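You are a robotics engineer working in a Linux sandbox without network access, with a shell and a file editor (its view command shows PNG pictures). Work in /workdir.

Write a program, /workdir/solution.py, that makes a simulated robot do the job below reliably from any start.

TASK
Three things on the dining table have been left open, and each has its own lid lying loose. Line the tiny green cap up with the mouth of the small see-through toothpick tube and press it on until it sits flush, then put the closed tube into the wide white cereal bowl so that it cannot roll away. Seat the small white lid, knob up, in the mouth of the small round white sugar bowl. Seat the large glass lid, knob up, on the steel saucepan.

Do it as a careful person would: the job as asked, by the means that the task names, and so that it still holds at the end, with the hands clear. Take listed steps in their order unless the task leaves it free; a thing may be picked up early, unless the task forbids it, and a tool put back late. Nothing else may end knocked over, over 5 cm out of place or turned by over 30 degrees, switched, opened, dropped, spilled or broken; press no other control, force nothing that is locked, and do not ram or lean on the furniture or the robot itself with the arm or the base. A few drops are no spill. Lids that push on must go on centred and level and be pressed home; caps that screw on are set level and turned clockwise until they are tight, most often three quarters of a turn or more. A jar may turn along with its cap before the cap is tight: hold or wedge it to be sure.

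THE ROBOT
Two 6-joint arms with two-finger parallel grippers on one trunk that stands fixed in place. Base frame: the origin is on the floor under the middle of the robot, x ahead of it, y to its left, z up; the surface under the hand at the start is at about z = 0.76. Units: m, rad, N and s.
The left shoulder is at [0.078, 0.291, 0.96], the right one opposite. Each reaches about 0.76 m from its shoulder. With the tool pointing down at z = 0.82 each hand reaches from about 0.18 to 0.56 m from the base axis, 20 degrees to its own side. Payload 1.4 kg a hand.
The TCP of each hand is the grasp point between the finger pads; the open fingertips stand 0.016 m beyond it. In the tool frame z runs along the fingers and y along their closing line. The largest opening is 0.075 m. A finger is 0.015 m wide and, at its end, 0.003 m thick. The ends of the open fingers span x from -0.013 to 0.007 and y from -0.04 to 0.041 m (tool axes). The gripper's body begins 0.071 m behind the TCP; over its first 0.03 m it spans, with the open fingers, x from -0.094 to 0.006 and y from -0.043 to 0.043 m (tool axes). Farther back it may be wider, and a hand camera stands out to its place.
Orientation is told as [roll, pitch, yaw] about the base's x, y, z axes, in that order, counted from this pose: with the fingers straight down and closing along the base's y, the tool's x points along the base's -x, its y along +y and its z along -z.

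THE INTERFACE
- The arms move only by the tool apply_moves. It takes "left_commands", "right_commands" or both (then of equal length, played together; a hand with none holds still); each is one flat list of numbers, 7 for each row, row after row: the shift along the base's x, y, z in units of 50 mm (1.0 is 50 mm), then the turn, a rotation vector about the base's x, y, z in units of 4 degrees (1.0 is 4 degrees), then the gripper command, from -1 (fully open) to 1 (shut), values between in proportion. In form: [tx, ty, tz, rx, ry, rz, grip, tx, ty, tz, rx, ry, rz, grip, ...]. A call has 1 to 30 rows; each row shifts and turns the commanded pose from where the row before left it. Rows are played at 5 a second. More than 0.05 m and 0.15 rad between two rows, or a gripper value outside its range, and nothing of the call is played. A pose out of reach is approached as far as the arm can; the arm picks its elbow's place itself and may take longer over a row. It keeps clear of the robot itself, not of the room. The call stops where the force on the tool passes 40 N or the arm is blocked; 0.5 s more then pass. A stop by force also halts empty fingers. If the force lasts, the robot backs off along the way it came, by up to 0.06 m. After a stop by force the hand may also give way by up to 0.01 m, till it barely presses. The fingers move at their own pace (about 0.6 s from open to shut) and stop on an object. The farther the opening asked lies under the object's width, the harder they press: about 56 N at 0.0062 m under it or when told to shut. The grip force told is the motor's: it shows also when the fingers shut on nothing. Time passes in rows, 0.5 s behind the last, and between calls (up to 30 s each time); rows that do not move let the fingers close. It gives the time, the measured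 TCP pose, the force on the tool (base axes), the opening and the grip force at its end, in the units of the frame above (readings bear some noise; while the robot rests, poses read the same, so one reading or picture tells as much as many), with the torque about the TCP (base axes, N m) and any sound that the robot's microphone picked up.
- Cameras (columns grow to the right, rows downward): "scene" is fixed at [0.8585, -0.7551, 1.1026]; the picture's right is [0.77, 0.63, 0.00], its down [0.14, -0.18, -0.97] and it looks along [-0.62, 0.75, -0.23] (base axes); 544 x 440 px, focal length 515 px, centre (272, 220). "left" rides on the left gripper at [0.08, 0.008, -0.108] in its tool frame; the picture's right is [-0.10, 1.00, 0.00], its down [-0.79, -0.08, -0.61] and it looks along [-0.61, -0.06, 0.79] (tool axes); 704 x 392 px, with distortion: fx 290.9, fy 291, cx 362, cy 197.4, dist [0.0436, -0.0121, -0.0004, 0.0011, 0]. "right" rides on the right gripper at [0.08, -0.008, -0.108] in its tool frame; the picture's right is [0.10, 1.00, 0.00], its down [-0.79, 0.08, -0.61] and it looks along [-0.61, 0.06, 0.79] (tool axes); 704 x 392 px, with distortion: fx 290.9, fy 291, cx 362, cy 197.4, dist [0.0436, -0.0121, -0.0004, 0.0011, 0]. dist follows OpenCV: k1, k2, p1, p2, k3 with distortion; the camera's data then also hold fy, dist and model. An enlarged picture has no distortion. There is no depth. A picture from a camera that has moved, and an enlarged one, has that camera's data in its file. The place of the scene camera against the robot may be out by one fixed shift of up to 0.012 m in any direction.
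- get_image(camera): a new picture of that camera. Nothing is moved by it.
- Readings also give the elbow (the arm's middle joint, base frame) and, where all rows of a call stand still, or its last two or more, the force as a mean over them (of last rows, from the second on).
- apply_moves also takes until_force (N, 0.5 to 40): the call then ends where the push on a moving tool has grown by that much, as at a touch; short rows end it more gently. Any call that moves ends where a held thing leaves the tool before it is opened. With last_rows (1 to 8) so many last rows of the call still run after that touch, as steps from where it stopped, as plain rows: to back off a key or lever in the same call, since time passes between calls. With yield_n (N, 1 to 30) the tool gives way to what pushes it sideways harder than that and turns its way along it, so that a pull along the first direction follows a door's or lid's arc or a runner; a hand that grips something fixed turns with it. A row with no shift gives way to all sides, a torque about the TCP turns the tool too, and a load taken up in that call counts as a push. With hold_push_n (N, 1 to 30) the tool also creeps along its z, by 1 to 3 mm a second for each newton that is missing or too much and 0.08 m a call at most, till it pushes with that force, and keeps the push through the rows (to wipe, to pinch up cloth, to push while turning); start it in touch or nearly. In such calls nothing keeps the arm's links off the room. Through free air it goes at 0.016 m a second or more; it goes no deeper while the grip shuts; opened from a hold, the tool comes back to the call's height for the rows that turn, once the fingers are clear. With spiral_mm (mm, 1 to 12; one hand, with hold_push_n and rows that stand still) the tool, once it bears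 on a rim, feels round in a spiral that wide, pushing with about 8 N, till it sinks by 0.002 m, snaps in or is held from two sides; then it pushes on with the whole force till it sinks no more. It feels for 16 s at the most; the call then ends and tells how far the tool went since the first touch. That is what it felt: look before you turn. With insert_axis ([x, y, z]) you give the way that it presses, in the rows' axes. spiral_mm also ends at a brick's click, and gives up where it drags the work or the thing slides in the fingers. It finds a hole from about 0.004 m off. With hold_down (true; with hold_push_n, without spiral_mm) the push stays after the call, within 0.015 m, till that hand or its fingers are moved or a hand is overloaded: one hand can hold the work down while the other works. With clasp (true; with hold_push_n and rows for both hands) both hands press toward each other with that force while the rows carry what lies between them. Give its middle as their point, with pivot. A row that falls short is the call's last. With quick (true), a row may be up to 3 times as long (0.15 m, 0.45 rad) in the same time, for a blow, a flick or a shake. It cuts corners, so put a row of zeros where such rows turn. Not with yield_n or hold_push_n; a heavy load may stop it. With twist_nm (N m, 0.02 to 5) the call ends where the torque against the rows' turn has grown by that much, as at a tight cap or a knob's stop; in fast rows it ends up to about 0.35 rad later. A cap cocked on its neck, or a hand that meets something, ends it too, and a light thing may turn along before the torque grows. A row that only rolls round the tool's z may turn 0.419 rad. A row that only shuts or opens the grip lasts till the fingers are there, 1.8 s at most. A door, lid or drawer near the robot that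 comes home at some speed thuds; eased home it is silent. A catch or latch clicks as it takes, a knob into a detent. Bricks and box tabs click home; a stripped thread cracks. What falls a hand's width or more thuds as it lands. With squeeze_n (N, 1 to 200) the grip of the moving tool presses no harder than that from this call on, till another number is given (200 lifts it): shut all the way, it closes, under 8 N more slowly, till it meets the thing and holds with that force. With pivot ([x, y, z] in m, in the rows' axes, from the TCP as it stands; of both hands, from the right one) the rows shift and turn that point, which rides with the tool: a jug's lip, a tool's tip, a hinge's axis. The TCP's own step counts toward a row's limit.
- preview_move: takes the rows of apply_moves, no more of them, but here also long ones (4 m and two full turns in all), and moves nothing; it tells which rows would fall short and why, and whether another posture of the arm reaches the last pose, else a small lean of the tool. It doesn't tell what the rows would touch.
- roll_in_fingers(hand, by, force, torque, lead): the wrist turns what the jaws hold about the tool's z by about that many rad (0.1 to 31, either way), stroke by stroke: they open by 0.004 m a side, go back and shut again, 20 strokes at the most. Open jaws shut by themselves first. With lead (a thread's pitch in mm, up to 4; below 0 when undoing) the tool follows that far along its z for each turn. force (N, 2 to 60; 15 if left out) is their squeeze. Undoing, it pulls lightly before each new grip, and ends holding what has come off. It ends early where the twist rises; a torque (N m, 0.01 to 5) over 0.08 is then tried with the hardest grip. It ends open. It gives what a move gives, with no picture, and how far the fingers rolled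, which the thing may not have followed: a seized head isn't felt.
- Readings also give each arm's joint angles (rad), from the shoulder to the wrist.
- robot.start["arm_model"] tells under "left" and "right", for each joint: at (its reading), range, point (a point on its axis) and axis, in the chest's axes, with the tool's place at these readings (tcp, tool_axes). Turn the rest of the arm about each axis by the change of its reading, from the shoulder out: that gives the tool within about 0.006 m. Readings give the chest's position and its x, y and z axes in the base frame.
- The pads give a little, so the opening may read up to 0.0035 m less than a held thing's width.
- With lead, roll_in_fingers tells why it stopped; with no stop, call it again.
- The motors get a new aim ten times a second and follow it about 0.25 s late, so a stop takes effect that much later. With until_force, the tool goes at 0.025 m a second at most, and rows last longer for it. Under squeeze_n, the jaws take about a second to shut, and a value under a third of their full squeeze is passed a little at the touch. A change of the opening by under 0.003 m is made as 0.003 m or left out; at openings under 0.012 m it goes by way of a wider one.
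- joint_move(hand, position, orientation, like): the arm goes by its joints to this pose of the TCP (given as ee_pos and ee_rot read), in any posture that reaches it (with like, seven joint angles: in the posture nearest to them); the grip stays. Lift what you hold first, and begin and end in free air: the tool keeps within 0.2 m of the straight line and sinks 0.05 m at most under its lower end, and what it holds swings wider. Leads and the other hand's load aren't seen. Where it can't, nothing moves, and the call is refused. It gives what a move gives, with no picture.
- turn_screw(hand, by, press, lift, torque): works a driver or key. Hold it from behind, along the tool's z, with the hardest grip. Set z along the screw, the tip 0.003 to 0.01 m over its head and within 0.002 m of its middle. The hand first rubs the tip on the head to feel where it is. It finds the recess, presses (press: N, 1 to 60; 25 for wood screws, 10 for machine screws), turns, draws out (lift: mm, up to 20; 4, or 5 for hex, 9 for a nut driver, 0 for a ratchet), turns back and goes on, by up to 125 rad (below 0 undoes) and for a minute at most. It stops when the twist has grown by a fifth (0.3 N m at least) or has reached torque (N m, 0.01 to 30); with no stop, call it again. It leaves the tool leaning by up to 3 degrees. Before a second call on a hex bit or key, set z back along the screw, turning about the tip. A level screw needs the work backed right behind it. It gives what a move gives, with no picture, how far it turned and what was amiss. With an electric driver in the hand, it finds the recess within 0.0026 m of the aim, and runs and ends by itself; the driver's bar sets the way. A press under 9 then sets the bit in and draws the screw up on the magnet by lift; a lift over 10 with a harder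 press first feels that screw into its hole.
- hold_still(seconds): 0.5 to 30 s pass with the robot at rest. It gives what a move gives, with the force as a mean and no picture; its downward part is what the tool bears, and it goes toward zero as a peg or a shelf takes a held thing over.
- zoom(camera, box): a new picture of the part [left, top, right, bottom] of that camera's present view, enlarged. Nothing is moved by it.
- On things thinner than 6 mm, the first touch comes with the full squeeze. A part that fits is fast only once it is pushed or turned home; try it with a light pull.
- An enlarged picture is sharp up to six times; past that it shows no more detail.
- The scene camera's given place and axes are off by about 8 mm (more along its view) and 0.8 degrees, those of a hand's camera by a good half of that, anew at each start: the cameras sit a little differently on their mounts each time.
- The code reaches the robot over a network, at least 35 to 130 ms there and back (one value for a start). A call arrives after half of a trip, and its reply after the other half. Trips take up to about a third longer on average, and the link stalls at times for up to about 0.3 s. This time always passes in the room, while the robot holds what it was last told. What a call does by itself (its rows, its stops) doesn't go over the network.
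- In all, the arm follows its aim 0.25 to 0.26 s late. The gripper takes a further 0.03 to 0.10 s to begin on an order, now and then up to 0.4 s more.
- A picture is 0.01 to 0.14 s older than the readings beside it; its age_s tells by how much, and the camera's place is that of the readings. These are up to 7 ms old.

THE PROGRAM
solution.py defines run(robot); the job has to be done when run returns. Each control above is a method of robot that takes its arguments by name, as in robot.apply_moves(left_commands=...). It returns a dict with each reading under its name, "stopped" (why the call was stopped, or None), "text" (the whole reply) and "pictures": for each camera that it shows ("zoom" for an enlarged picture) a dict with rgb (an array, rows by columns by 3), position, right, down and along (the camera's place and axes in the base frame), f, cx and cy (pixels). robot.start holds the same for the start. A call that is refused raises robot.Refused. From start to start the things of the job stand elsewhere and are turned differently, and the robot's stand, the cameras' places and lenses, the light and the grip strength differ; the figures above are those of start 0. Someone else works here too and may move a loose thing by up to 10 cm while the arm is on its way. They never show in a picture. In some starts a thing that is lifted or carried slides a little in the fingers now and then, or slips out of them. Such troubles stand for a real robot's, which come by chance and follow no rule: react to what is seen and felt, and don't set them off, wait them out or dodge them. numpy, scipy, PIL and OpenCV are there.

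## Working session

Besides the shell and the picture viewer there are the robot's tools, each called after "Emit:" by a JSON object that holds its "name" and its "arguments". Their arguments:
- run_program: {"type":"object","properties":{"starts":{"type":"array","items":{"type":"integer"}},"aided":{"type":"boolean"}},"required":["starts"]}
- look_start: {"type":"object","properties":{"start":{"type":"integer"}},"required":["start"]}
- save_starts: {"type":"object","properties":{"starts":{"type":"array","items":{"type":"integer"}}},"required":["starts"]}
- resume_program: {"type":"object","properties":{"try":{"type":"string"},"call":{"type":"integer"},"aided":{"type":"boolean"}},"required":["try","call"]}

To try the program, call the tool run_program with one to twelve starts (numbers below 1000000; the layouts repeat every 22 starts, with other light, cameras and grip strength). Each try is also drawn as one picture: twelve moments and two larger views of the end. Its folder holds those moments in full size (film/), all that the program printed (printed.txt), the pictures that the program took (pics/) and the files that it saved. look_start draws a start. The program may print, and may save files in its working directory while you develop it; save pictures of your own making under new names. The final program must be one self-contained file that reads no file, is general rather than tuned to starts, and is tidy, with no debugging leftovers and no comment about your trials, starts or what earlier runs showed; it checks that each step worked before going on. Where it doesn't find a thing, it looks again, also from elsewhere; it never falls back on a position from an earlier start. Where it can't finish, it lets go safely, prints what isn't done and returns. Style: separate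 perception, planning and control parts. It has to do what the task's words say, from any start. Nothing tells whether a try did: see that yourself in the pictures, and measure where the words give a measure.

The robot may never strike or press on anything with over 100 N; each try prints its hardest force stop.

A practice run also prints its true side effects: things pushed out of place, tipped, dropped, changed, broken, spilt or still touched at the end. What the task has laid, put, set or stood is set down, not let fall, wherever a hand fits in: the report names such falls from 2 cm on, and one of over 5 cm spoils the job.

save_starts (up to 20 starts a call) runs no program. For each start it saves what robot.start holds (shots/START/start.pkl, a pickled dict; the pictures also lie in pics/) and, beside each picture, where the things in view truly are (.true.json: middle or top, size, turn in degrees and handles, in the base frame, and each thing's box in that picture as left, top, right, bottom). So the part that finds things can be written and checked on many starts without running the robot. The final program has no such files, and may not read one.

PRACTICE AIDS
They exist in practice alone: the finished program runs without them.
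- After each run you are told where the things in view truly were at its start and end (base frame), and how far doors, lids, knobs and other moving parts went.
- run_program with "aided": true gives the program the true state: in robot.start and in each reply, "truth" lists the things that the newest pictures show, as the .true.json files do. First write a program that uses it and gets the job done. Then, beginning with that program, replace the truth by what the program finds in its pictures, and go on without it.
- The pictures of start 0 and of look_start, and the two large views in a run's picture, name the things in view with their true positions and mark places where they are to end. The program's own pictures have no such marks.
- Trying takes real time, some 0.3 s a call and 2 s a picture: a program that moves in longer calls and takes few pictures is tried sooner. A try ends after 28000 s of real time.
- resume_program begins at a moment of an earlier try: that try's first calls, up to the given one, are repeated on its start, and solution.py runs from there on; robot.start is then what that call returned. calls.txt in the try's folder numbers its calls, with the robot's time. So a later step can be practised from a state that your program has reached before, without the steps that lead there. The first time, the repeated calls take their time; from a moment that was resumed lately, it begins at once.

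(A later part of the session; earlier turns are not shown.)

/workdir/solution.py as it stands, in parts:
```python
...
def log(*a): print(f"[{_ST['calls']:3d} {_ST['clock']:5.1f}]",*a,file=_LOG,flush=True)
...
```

```bash
cd /workdir; for d in runs/014*; do echo $d $(ls -l --time-style=+%H:%M:%S $d/printed.txt $d/solution.py | awk '{print $6}') $(tail -1 $d/log.txt); done; cat > lg <<'E'
#!/bin/bash
# lg run [grep pattern] [width] [from call] [to call]: condensed log
d=$(ls -d /workdir/runs/*$1 2>/dev/null | tail -1); [ -z "$d" ] && d=$(ls -d /workdir/runs/*$1* | tail -1)
sed -e "s/\[\"[a-z]* joints allow[^\"]*\"\]//" -e 's/  */ /g' -e 's/\[ /[/g' -e 's/-0\. /0 /g' -e 's/\.\([] ]\)/\1/g' $d/log.txt | awk -v a=${4:-0} -v b=${5:-9999} '{n=substr($1,2)+0} n>=a&&n<=b' | grep -E "${2:-.}" | cut -c1-${3:-200}
E
./lg 014_start17 . 150 135 170 | grep -v "track . \(cereal\|sugar\)"
```

```text
runs/014_start0 18:57:02 18:46:39 [174 327.5] END pics 72 cpu 68
runs/014_start1 18:58:48 18:47:15 [207 388.1] END pics 89 cpu 83
runs/014_start17 18:57:45 18:47:17 [181 336.3] END pics 78 cpu 67
runs/014_start2 18:56:52 18:46:39 [182 333.5] END pics 74 cpu 66
runs/014_start3 18:54:17 18:46:39 [112 203.1] END pics 46 cpu 59
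runs/014_start5 18:58:51 18:46:42 [216 314.4] END pics 96 cpu 77
[135 231.6] #116 track l glass lid OK f510 q[0.79 0.79] c0.66 in [0.7 -0.5 0.5] 0.2 at [328 325 789] err [10.8 -5.1 -0.2]
[136 233.3] mv l3 [312 327 819] F[0 -1 2] o63.0 off [-1.6 2.3 -2.8] 0.2
[137 233.3] #117 track l glass lid OK f441 q[0.79 0.79] c0.64 in [0.2 -0.3 0.4] 0.2 at [328 325 789] err [10.9 -5 -0.2]
[138 234.8] mv l3 [315 331 810] F[-2 0 1] o63.0 off [-1.3 0.1 -1.8] 0.6
[139 235.9] mv l2 [319 332 813] F[1 0 -3] o63.0 off [2.8 1.2 1.6] 0.5
[140 236.9] mv l2 [316 332 812] F[0 1 0] o63.0 off [-0.2 1 0.2] 0.1
[141 236.9] #118 track l glass lid OK f407 q[0.8 0.8] c0.62 in [-0.4 -0.5 0.1] 0.1 at [328 325 789] err [11 -5.1 -0.3]
[142 238.3] mv l2 [317 330 811] F[-3 1 0] o63.0 off [0.3 -0.6 -0.6] 0.3
[143 239.7] mv l3 [317 330 811] F[-3 2 0] o40.3 {'squeeze_n': 55} 
[144 241.5] mv l6 [318 331 838] F[0 0 -6] o40.3 off [0.9 0.9 -1.3] 0.1
[145 241.5] #119 track l glass lid OK f410 q[0.81 0.81] c0.59 in [0 -0.5 0 ] 0.5 at [329 326 815] ax [0.01 -0.01 1 ] err [11.9 -4.1 -1 ]
[145 241.5] >> locate saucepan
[146 248.6] mv l30 [580 232 923] F[-9 1 -4] o40.3 off [-0.8 2.9 -0.5] 0.3
[148 248.6] #121 track l glass lid OK f414 q[0.77 0.77] c0.58 in [0 0 -0.1] 0.1 at [590 220 904] ax [0.01 0 1 ] err [11.1 -12.1 -2.5]
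[149 248.6] #122 track l glass lid OK f414 q[0.76] c0.58 in [0 0 -0] 0.0 at [590 220 904] ax [0.01 0 1 ] err [11.2 -12.1 -2.5]
[149 248.6] !! TROUBLE in seat_lid the saucepan isn't where it was
[149 248.6] >> seat_lid glass lid saucepan
[149 248.6] >> locate glass lid saucepan
[149 248.6] >> look_at saucepan 0.2600 glass lid saucepan
[149 248.6] == viewpoint right [0.591 0.218 0.805] -> T[539 124 876]z[0.21 0.74 -0.64] 
[150 254.0] mv l15 [480 312 954] F[6 0 -1] o40.3 off [1.7 2.8 0.3] 0.1
[151 258.2] mv r18 [534 136 887] F[-4 -3 0] o74.6 off [3.1 -0.8 6.4] 0.5
[152 258.2] #124 track r saucepan OK f291 q[0.7 0.41] c0.92 in [4.1 2.1 0.3] 0.4 at [592 220 806] err [11.7 -10.1 -3.5]
[152 258.2] >> locate saucepan
[153 265.3] mv r28 [344 -320 1025] F[3 1 2] o74.6 off [2.1 2 3.1] 0.8
[154 268.9] mv l15 [582 233 925] F[-10 2 -5] o40.3 off [0.5 1.5 -0.1] 0.2
[156 268.9] #126 track l glass lid OK f414 q[0.76 0.76] c0.59 in [0 0 0] 0.0 at [592 221 906] ax [0 0 1] err [11.2 -12 -2.2]
[157 268.9] #127 track l glass lid OK f414 q[0.76] c0.59 in [0 0 -0] 0.0 at [592 221 906] ax [0 0 1] err [11.2 -12 -2.1]
[157 268.9] !! TROUBLE in seat_lid the saucepan isn't where it was
[157 268.9] >> seat_lid glass lid saucepan
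[157 268.9] >> locate glass lid saucepan
[157 268.9] >> look_at saucepan 0.2600 glass lid saucepan
[157 268.9] == viewpoint right [0.592 0.22 0.805] -> T[517 142 877]z[0.39 0.66 -0.64] 
[158 274.4] mv l15 [529 351 924] F[6 0 -2] o40.3 off [-0.5 1.5 -2.2] 0.3
[159 280.8] mv r29 [508 155 883] F[1 0 2] o74.6 off [0.1 -0.4 0.5] 0.2
[160 280.8] #129 track r saucepan OK f291 q[0.69 0.69] c0.93 in [0.6 1.9 1.1] 0.3 at [593 220 806] err [13.2 -10.4 -3.5]
[160 280.8] >> locate saucepan
[161 288.0] mv r28 [342 -322 1024] F[4 0 3] o74.6 off [-0.9 0.2 1.6] 0.4
[162 291.7] mv l15 [584 233 926] F[-8 1 -4] o40.3 off [0.6 1.2 0.5] 0.3
[164 291.7] #131 track l glass lid OK f414 q[0.76 0.76] c0.59 in [0 0 0] 0.1 at [594 220 906] ax [0 0 1] err [10.7 -12.5 -2.7]
[165 291.7] #132 track l glass lid OK f414 q[0.76] c0.59 in [0 0 -0] 0.0 at [594 220 906] ax [0 0 1] err [10.7 -12.5 -2.7]
[165 291.7] !! TROUBLE in seat_lid the saucepan isn't where it was
[165 291.7] >> seat_lid glass lid saucepan
[165 291.7] >> locate glass lid saucepan
[165 291.7] >> look_at saucepan 0.2600 glass lid saucepan
[165 291.7] == viewpoint right [0.593 0.22 0.806] -> T[518 142 877]z[0.39 0.66 -0.64] 
[166 297.0] mv l15 [531 352 922] F[7 0 -2] o40.3 off [-0.2 1.7 -4.8] 0.5
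[167 303.5] mv r29 [510 157 887] F[1 0 3] o74.6 off [0.5 -0.1 2 ] 0.5
[168 303.5] #134 track r saucepan OK f291 q[0.68 0.68] c0.92 in [0.6 0.4 -0.6] 0.1 at [593 219 806] err [13 -10.7 -3.4]
[168 303.5] >> locate saucepan
[169 310.4] mv r28 [344 -323 1023] F[4 1 2] o74.6 off [1.1 -1.9 0.1] 0.5
[170 314.0] mv l15 [583 231 926] F[-8 2 -5] o40.3 off [-0.1 0 0.3] 0.6
```

```bash
cd /workdir && ls && wc -l src/*.py exp/hooks.py && cat mkx.sh lg ed.py
```

```text
ba.py
camerr.pkl
cat.py
crop.py
dev.py
ed.py
exp
lg
lib.py
mk.sh
mkx.sh
mont.py
pics
replay.py
runs
shots
show.py
solution.py
src
start0
t1.py
t10.py
t11.py
t12.py
t13.py
t14.py
t15.py
t16.py
t17.py
t18.py
t19.py
t2.py
t20.py
t21.py
t3.py
t4.py
t5.py
t6.py
t7.py
t8.py
t9.py
tab.py
v
   128 src/a_geo.py
   244 src/b_models.py
   218 src/c_vision.py
   236 src/d_world.py
   247 src/e_eyes.py
   268 src/f_plan.py
   149 src/g_control.py
    86 src/geo.py
   405 src/h_job.py
   136 src/vis0.py
   133 exp/hooks.py
  2250 total
#!/bin/bash
# mkx.sh [extra files]: solution + logging hooks;  RES="'012_start3',41,'code'" for resuming
cd /workdir; (cat src/[a-h]_*.py "$@"; [ -n "$RES" ] && echo "RESUME=($RES)"; cat exp/hooks.py) > solution.py
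mkdir -p /tmp/smoke; cd /tmp/smoke; python3 -c "import runpy;runpy.run_path('/workdir/solution.py')" && echo built; python3 -m pyflakes /workdir/solution.py 2>/dev/null | grep -v "unused\|redefinition" | head
#!/bin/bash
# lg run [grep pattern] [width] [from call] [to call]: condensed log
d=$(ls -d /workdir/runs/*$1 2>/dev/null | tail -1); [ -z "$d" ] && d=$(ls -d /workdir/runs/*$1* | tail -1)
sed -e "s/\[\"[a-z]* joints allow[^\"]*\"\]//" -e 's/  */ /g' -e 's/\[ /[/g' -e 's/-0\. /0 /g' -e 's/\.\([] ]\)/\1/g' $d/log.txt | awk -v a=${4:-0} -v b=${5:-9999} '{n=substr($1,2)+0} n>=a&&n<=b' | grep -E "${2:-.}" | cut -c1-${3:-200}
def sub(f,a,b,n=1):
    f='/workdir/src/'+[x for x in __import__('os').listdir('/workdir/src') if x.startswith(f+'_')][0]
    s=open(f).read(); assert s.count(a)>=1,(f,a[:80]); assert n!=1 or s.count(a)==1,('many',f,a[:80]); open(f,'w').write(s.replace(a,b))
def span(f,a,z,b):
    """replace from a up to (not including) z"""
    f='/workdir/src/'+[x for x in __import__('os').listdir('/workdir/src') if x.startswith(f+'_')][0]
    s=open(f).read(); assert s.count(a)==1,(f,a,s.count(a)); i=s.index(a); j=s.index(z,i+1) if z else len(s); open(f,'w').write(s[:i]+b+s[j:])
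```

```bash
cd /workdir && cat src/a_geo.py src/b_models.py
```

```text
"""Cap the toothpick tube and lay it in the cereal bowl, then lid the sugar bowl and the saucepan.

Parts: geometry, models, perception, planning, control, and the job itself.
"""
import contextlib
import functools
import itertools
import re
from collections import namedtuple

import cv2
import numpy as np
from scipy.spatial import ConvexHull
from scipy.spatial.transform import Rotation

# ---------------------------------------------------------------------------------------------------------------------
# Geometry
# ---------------------------------------------------------------------------------------------------------------------

MM = 0.001
DEG = np.pi / 180
UP = np.array([0.0, 0.0, 1.0])
TOOL_DOWN = np.diag([-1.0, 1.0, -1.0])


def unit(v):
    v = np.asarray(v, float)
    return v / np.maximum(np.linalg.norm(v, axis=-1, keepdims=True), 1e-12)


def angle_between(a, b):
    return np.arccos(np.clip(unit(a) @ unit(b), -1, 1))


def heading_of(v):
    return np.arctan2(v[1], v[0])


def level_direction(heading):
    return np.array([np.cos(heading), np.sin(heading), 0.0])


def rotation(vector):
    return cv2.Rodrigues(np.array(vector, float))[0]


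def rotvec(matrix):
    return Rotation.from_matrix(matrix).as_rotvec()


def turn_onto(a, b):
    """The shortest rotation that takes direction a to direction b."""
    return rotation(unit(np.cross(a, b)) * angle_between(a, b))


def pose(R, p):
    T = np.eye(4)
    T[:3, :3], T[:3, 3] = R, p
    return T


def inverse(T):
    return pose(T[:3, :3].T, -T[:3, :3].T @ T[:3, 3])


def apply(T, points):
    return np.asarray(points, float) @ T[:3, :3].T + T[:3, 3]


def shifted(T, shift):
    return pose(T[:3, :3], T[:3, 3] + shift)


def ahead(T, distance):
    """Poses moved along their own z."""
    return T @ pose(np.eye(3), UP * distance)


def raised(T, height):
    return pose(np.eye(3), UP * height) @ T


def carried(poses, points):
    """The points as each of the poses places them."""
    return points @ np.swapaxes(poses[..., :3, :3], -1, -2) + poses[..., None, :3, 3]


def turned(T, R, about):
    return pose(R, about - R @ about) @ T


def twist_pose(twist):
    return pose(rotation(twist[3:]), twist[:3])


def pose_twist(T):
    return np.r_[T[:3, 3], rotvec(T[:3, :3])]


def difference(goal, T):
    """Shift and rotation vector, in base axes, that lead from T to goal."""
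    return np.r_[goal[:3, 3] - T[:3, 3], rotvec(goal[:3, :3] @ T[:3, :3].T)]


def advanced(T, step):
    return pose(rotation(step[3:]) @ T[:3, :3], T[:3, 3] + step[:3])


def adjoint(T):
    """Maps a twist in the frame T to the same twist in the outer frame."""
    A = np.zeros((6, 6))
    A[:3, :3] = A[3:, 3:] = T[:3, :3]
    A[:3, 3:] = np.cross(T[:3, 3], T[:3, :3].T).T
    return A


def along_axis(position, axis=UP):
    """A pose at `position` whose z runs along `axis`."""
    z = unit(axis)
    x = unit(np.cross([0, 1, 0] if abs(z[1]) < 0.9 else [1, 0, 0], z))
    return pose(np.column_stack([x, np.cross(z, x), z]), position)


def tool_axes(heading, tilt, spin=0.0):
    """A tool that leans by `tilt` from straight down toward `heading`, turned by `spin` about its fingers."""
    return rotation([0, 0, heading]) @ rotation([0, -tilt, 0]) @ rotation([0, 0, spin]) @ TOOL_DOWN


# ---------------------------------------------------------------------------------------------------------------------
# Models of the things and of the robot
# ---------------------------------------------------------------------------------------------------------------------

TABLE = 0.76
VESSEL_FLOOR = 7.5 * MM
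VESSELS = ("cereal bowl", "sugar bowl", "saucepan")
LINE = "line"


class Shape:
    """A solid of revolution about z, from its half section (r, z in mm, counter-clockwise from the foot's middle).
    Corners marked LINE show from every side; the others show only in the outline."""

    GRID = 0.5 * MM

    def __init__(self, section):
        self.rz = np.array([corner[:2] for corner in section], float) * MM
        self.lines = np.array([len(corner) > 2 for corner in section])
        self.radius, self.height = self.rz.max(axis=0)
        self.size = np.hypot(self.radius, self.height / 2)
        self.middle = np.array([0, 0, self.height / 2])
        self.step = np.diff(self.rz, axis=0)
        self.normal = unit(self.step[:, ::-1] * [1, -1])
        self.border = 0.04
        cells = np.ceil(np.array([self.height + 2 * self.border, self.radius + self.border]) / self.GRID).astype(int)
        free = np.ones(cells, np.uint8)
        cv2.fillPoly(free, [np.round((self.rz + [0, self.border]) / self.GRID * 16).astype(np.int32)], 0, shift=4)
        self.gaps = cv2.distanceTransform(free, cv2.DIST_L2, 5) * self.GRID

    def gap(self, points):
        """Distance of points (in the shape's frame) from the solid: 0 inside, and at most about `border`."""
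        column = np.hypot(points[..., 0], points[..., 1]) / self.GRID + 0.5
        row = (points[..., 2] + self.border) / self.GRID + 0.5
        rows, columns = self.gaps.shape
        return self.gaps[np.clip(row, 0, rows - 1).astype(int), np.minimum(column, columns - 1).astype(int)]

    def hides(self, points, eye, margin=0.0):
        """Which points have the solid between them and the eye (all in the shape's frame)."""
        rays = unit(eye - points)
        nearest = ((self.middle - points) * rays).sum(1)
        reach = np.clip(nearest[:, None] + np.linspace(-self.size, self.size, 90), MM, None)
        return (self.gap(points[:, None] + reach[..., None] * rays[:, None]) <= margin).any(axis=1)

    def resting_height(self, R):
        """How high the middle is when the shape lies on a flat top, turned by R."""
        return np.max(self.rz[:, 0] * np.hypot(R[0, 2], R[1, 2]) + (self.middle[2] - self.rz[:, 1]) * R[2, 2])

    def surface(self, spacing=0.012):
        """Points spread over the solid's corners."""
        rings = [(r, z, np.linspace(0, 2 * np.pi, int(2 * np.pi * r / spacing) + 1, endpoint=False)) for r, z in self.rz]
        return np.vstack([np.column_stack([r * np.cos(a), r * np.sin(a), np.full(len(a), z)]) for r, z, a in rings])

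    def contour(self, eye, count):
        """Points and tangents of the lines seen from `eye`, about `count` to the widest ring (in the shape's frame)."""
        spacing = 2 * np.pi * self.radius / count
        level = ((self.normal * self.rz[:-1]).sum(1) - self.normal[:, 1] * eye[2]) / (np.hypot(eye[0], eye[1]) + 1e-9)
        parts = []
        for i in range(1, len(self.rz) - 1):
            n = max(8, int(2 * np.pi * self.rz[i, 0] / spacing))
            theta = (np.arange(n) + 0.5) * 2 * np.pi / n
            before, after = (self.normal[k, 0] * np.cos(theta) > level[k] for k in (i - 1, i))
            convex = self.step[i - 1, 0] * self.step[i, 1] > self.step[i - 1, 1] * self.step[i, 0]
            theta = theta[before | after if self.lines[i] else (before != after) & convex]
            parts.append(np.column_stack([np.full(len(theta), i), theta, np.zeros(len(theta))]))
        for i in np.nonzero(np.abs(level) < np.abs(self.normal[:, 0]))[0]:
            n = int(round(np.linalg.norm(self.step[i]) / spacing))
            for theta in np.arccos(level[i] / self.normal[i, 0]) * np.array([1, -1]):
                parts.append(np.column_stack([i + (np.arange(n) + 0.5) / max(n, 1), np.full(n, theta), np.ones(n)]))
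        place, theta, flank = np.vstack(parts).T
        i, flank, theta = place.astype(int), flank[:, None] > 0, theta + heading_of(eye)
        out = np.column_stack([np.cos(theta), np.sin(theta), np.zeros(len(theta))])

        def spatial(rz):
            return rz[:, :1] * out + rz[:, 1:] * UP

        points = spatial(self.rz[i] + (place - i)[:, None] * self.step[i])
        tangents = np.where(flank, unit(spatial(self.step[i])), np.cross(UP, out))
        outward = spatial(np.where(flank, self.normal[i], unit(self.normal[i] + self.normal[i - 1])))
        seen = ~self.hides(points + 3 * self.GRID * outward, eye)
        return points[seen], tangents[seen]


# What is known of a kind of thing beforehand: its shape; the ways it can rest on the table; a ring on it (r, z in mm)
# with the range of its lightness against the table's; for small things, the Lab colour by which they stand out; and
# its weight (N).
Kind = namedtuple("Kind", "shape rests tone colour weight", defaults=(None, None, 0.0))

UPRIGHT = [np.eye(3)]
LYING = [along_axis(np.zeros(3), level_direction(heading * DEG))[:3, :3] for heading in range(0, 360, 15)]
GREEN, BEIGE = np.array([0, -0.2, 0]), np.array([0, 0, 0.4])
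TUBE_BODY = [(0, 0), (10.55, 0, LINE), (10.55, 15.1), (10.9, 15.15, LINE), (10.9, 34.35, LINE), (10.55, 34.4),
             (10.55, 35.4)]
CAP_HOME = 35.6 * MM

KINDS = {
    "cereal bowl": Kind(Shape([
        (0, 0), (33.5, 0), (33.8, 6.2), (45.2, 13.5), (57.5, 25), (67.5, 40.8), (73, 56.8), (74.4, 66.2), (73.7, 68.1),
        (72.6, 68.2), (71.5, 67), (69.6, 57), (63.7, 42), (53.7, 27.2), (41.8, 16.2), (25, 8), (0, 7.3)]),
        UPRIGHT, (62, 42, 0.55, 9)),
    "saucepan": Kind(Shape([
        (0, 0), (79, 0), (84.2, 3.7), (84.6, 12.4), (84.4, 84.3), (88.8, 88.1), (89, 89.5), (88.7, 90.2, LINE),
        (83.4, 85.3, LINE), (82.5, 8.2), (76, 4), (0, 4)]),
        UPRIGHT, (81, 60, 0, 0.9)),
    "glass lid": Kind(Shape([
        (0, 0), (79.3, 0), (79.5, 8.7), (89.7, 8.7), (90, 10.3), (89.5, 12, LINE), (81.8, 14.7, LINE), (61, 23.1),
        (35.4, 30), (11.9, 32.8, LINE), (9.3, 43.5), (16.7, 45.4), (20, 49.4), (20.5, 53.4), (18.6, 57.3), (10, 58.1),
        (0, 58)]),
        UPRIGHT, (15, 59, 0, 0.55), weight=3.0),
    "sugar bowl": Kind(Shape([
        (0, 0), (28.7, 0), (29.9, 2.9), (31, 6.5), (37.8, 15), (43, 24.8), (44.5, 33.6), (42.4, 44.3), (38.1, 56.5),
        (37.7, 59), (39, 61.5), (38.6, 63.8), (37.1, 65), (35.5, 64.6), (34.5, 62.4), (34.8, 57.2), (40.9, 34.2),
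        (27.9, 10.1), (0, 8.1)]),
        UPRIGHT, (43, 47, 0.55, 9)),
    "sugar lid": Kind(Shape([
        (0, 0), (33, 0), (33.2, 7.1), (38.6, 7.1), (39, 8.7), (38.1, 10.1), (29.9, 14.1), (19.9, 17.9), (7.9, 20.6),
        (5.2, 23.3), (5.3, 26.1), (8.9, 27.8), (9.8, 30.9), (8.6, 34.2), (5.4, 35.9), (0, 36.1)]),
        UPRIGHT, (25, 17.5, 0.65, 9), weight=0.7),
    "cap": Kind(Shape([(0, 16), (9.1, 16), (9.1, 0, LINE), (11.2, 0, LINE), (11.2, 17.05), (10.65, 17.75, LINE), (0, 17.75)]),
                UPRIGHT + [TOOL_DOWN] + LYING, colour=GREEN),
    "tube": Kind(Shape(TUBE_BODY + [(9.05, 35.4, LINE), (9.05, 49.5, LINE), (7.75, 49.5, LINE), (7.75, 36), (0, 36)]),
                 LYING + UPRIGHT + [TOOL_DOWN], colour=BEIGE),
    "closed tube": Kind(Shape(TUBE_BODY + [(11.2, 35.6, LINE), (11.2, 52.65), (10.65, 53.35, LINE), (0, 53.35)]),
                        LYING + UPRIGHT + [TOOL_DOWN], colour=GREEN),
}


class Gripper:
    """The hand's parts as convex hulls in the tool frame."""

    # Levels of a finger: z, its near and far edge in x, and its thickness (mm).
    FINGER = [(16, 5.5, -2, 3), (0, 6, -11, 5), (-20, 6, -23, 11), (-38, 6, -39, 19), (-54, 6, -64, 24),
              (-71, 6, -94, 24)]
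    BLOCKS = [((-94, 6), (-45, 45), (-101, -71)), ((-8, 6), (-38, 38), (-71, -62)), ((-78, -10), (-36, 36), (-205, -101)),
              ((-10, 98), (-24, 24), (-126, -94))]
    WIDEST = 0.075

    @staticmethod
    def tips(opening):
        """The fingers' ends as the hand's own camera sees them."""
        return np.array([[5.4 * MM, side * (opening / 2 + 1.8 * MM), 16 * MM] for side in (-1, 1)])

    @classmethod
    def fingers(cls, opening):
        return [np.array([[x * MM, side * (opening / 2 + y * MM), z * MM]
                          for z, near, far, thickness in levels for x in (near, far) for y in (0, thickness)])
                for side in (1, -1) for levels in zip(cls.FINGER, cls.FINGER[1:])]

    @classmethod
    def hulls(cls, opening):
        return cls.fingers(opening) + [np.array(list(itertools.product(*block))) * MM for block in cls.BLOCKS]

    @classmethod
    def surface(cls, opening):
        """Points along the edges of all parts."""
        return cls._surface(round(opening, 3))

    @classmethod
    @functools.lru_cache
    def _surface(cls, opening):
        points = np.vstack([a + np.linspace(0, 1, 5)[:, None] * (b - a)
                            for hull in cls.hulls(opening) for a, b in itertools.combinations(hull, 2)])
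        return points[np.unique(np.round(points / 0.005), axis=0, return_index=True)[1]]

    @classmethod
    def gap(cls, points, opening):
        """About how far points in the tool frame lie off the hand; negative inside it."""
        planes = [ConvexHull(hull).equations for hull in cls.hulls(opening)]
        return np.min([(points @ hull[:, :3].T + hull[:, 3]).max(axis=-1) for hull in planes], axis=0)


class Kinematics:
    """One arm's joints, with the link sizes read from the robot's own arm model."""

    MOVING = [0, 1, 3, 4, 5, 6]

    def __init__(self, model, chest):
        self.points = np.array(model["point"])[self.MOVING] + chest
        self.axes = unit(np.array(model["axis"])[self.MOVING])
        self.home = np.array(model["at"])[self.MOVING]
        self.limits = np.array(model["range"])[self.MOVING]
        base, shoulder, elbow, pitch, swing, _ = self.points
        self.base, self.height = base[:2], shoulder[2]
        self.offset = np.linalg.norm(shoulder[:2] - self.base)
        self.signs = np.sign(self.axes[[0, 5], 2] * [1, -np.array(model["tool_axes"])[2, 2]])
        self.upper, self.fore = np.linalg.norm(elbow - shoulder), np.linalg.norm(pitch - elbow)
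        self.crank = self.home[2] - angle_between(elbow - shoulder, pitch - elbow)
        wrist = swing + self.axes[4] * ((pitch - swing) @ self.axes[4])
        self.link = np.linalg.norm(wrist - pitch)
        self.home_tool = pose(np.array(model["tool_axes"]).T, model["tcp"] + chest)
        self.wrist = apply(inverse(self.home_tool), wrist)

    def chain(self, q):
        """The hand's motion from the model's posture to the joint angles q, and each joint's twist there."""
        motion, twists = np.eye(4), []
        for point, axis, angle in zip(self.points, self.axes, q - self.home):
            point, axis = apply(motion, point), motion[:3, :3] @ axis
            twists.append(np.r_[np.cross(point, axis), axis])
            motion = turned(motion, rotation(axis * angle), point)
        return motion, np.array(twists).T

    def tool(self, q):
        return self.chain(q)[0] @ self.home_tool

    def within_reach(self, T):
        """The tool pose T or, where the arm can't get there, the one at which its joints come to their ends."""
        q = self.joints(T)[0]
        kept = np.clip(q, self.limits[:, 0] + 0.025, self.limits[:, 1] - 0.025)
        kept[2] = max(kept[2], self.crank + 0.1)
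        return T if np.array_equal(kept, q) else self.tool(kept)

    def sweep(self, start, goal, count=12):
        """Tool poses from `start` to `goal` as the joints turn evenly."""
        first, last = (np.clip(self.joints(T)[0], *self.limits.T) for T in (start, goal))
        return [self.tool(q) for q in np.linspace(first, last, count + 1)[1:-1]] + [goal]

    def joints(self, T):
        """Joint angles for tool poses (one or a stack), and how much farther the arm could stretch (m)."""
        x, y, z, position = (T[..., :3, k] for k in range(4))
        wrist = position + T[..., :3, :3] @ self.wrist
        radial = wrist[..., :2] - self.base
        out = unit(radial)
        pitch = np.arctan2((z[..., :2] * out).sum(-1), z[..., 2]) % (2 * np.pi)
        swing = np.arcsin(np.clip(z[..., 1] * out[..., 0] - z[..., 0] * out[..., 1], -1, 1))
        normal = np.concatenate([-np.cos(pitch)[..., None] * out, np.sin(pitch)[..., None]], axis=-1)
        roll = np.arctan2((y * normal).sum(-1), -(x * normal).sum(-1))
        r = np.linalg.norm(radial, axis=-1) - self.offset - self.link * np.sin(pitch)
        h = wrist[..., 2] - self.height - self.link * np.cos(pitch)
        span = np.hypot(r, h)
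        bend = np.arccos(np.clip((span ** 2 - self.upper ** 2 - self.fore ** 2) / (2 * self.upper * self.fore), -1, 1))
        shoulder = np.arctan2(r, h) - np.arctan2(self.fore * np.sin(bend), self.upper + self.fore * np.cos(bend))
        elbow = bend + self.crank
        q = [np.arctan2(out[..., 1], out[..., 0]) * self.signs[0], shoulder, elbow, pitch - shoulder - elbow,
             np.pi / 2 - swing * self.signs[0], -roll * self.signs[1]]
        return np.stack(q, axis=-1), self.upper + self.fore - span

    def margin(self, T, offsets):
        """How far (rad) the nearest joint is from its stop or the elbow from full stretch; negative out of reach."""
        q, spare = self.joints(T)
        q = q - offsets
        room = np.minimum(q - self.limits[:, 0], self.limits[:, 1] - q).min(axis=-1) - 0.08
        return np.minimum(room, q[..., 2] - self.crank - 0.2) + 10 * np.minimum(spare, 0)
```

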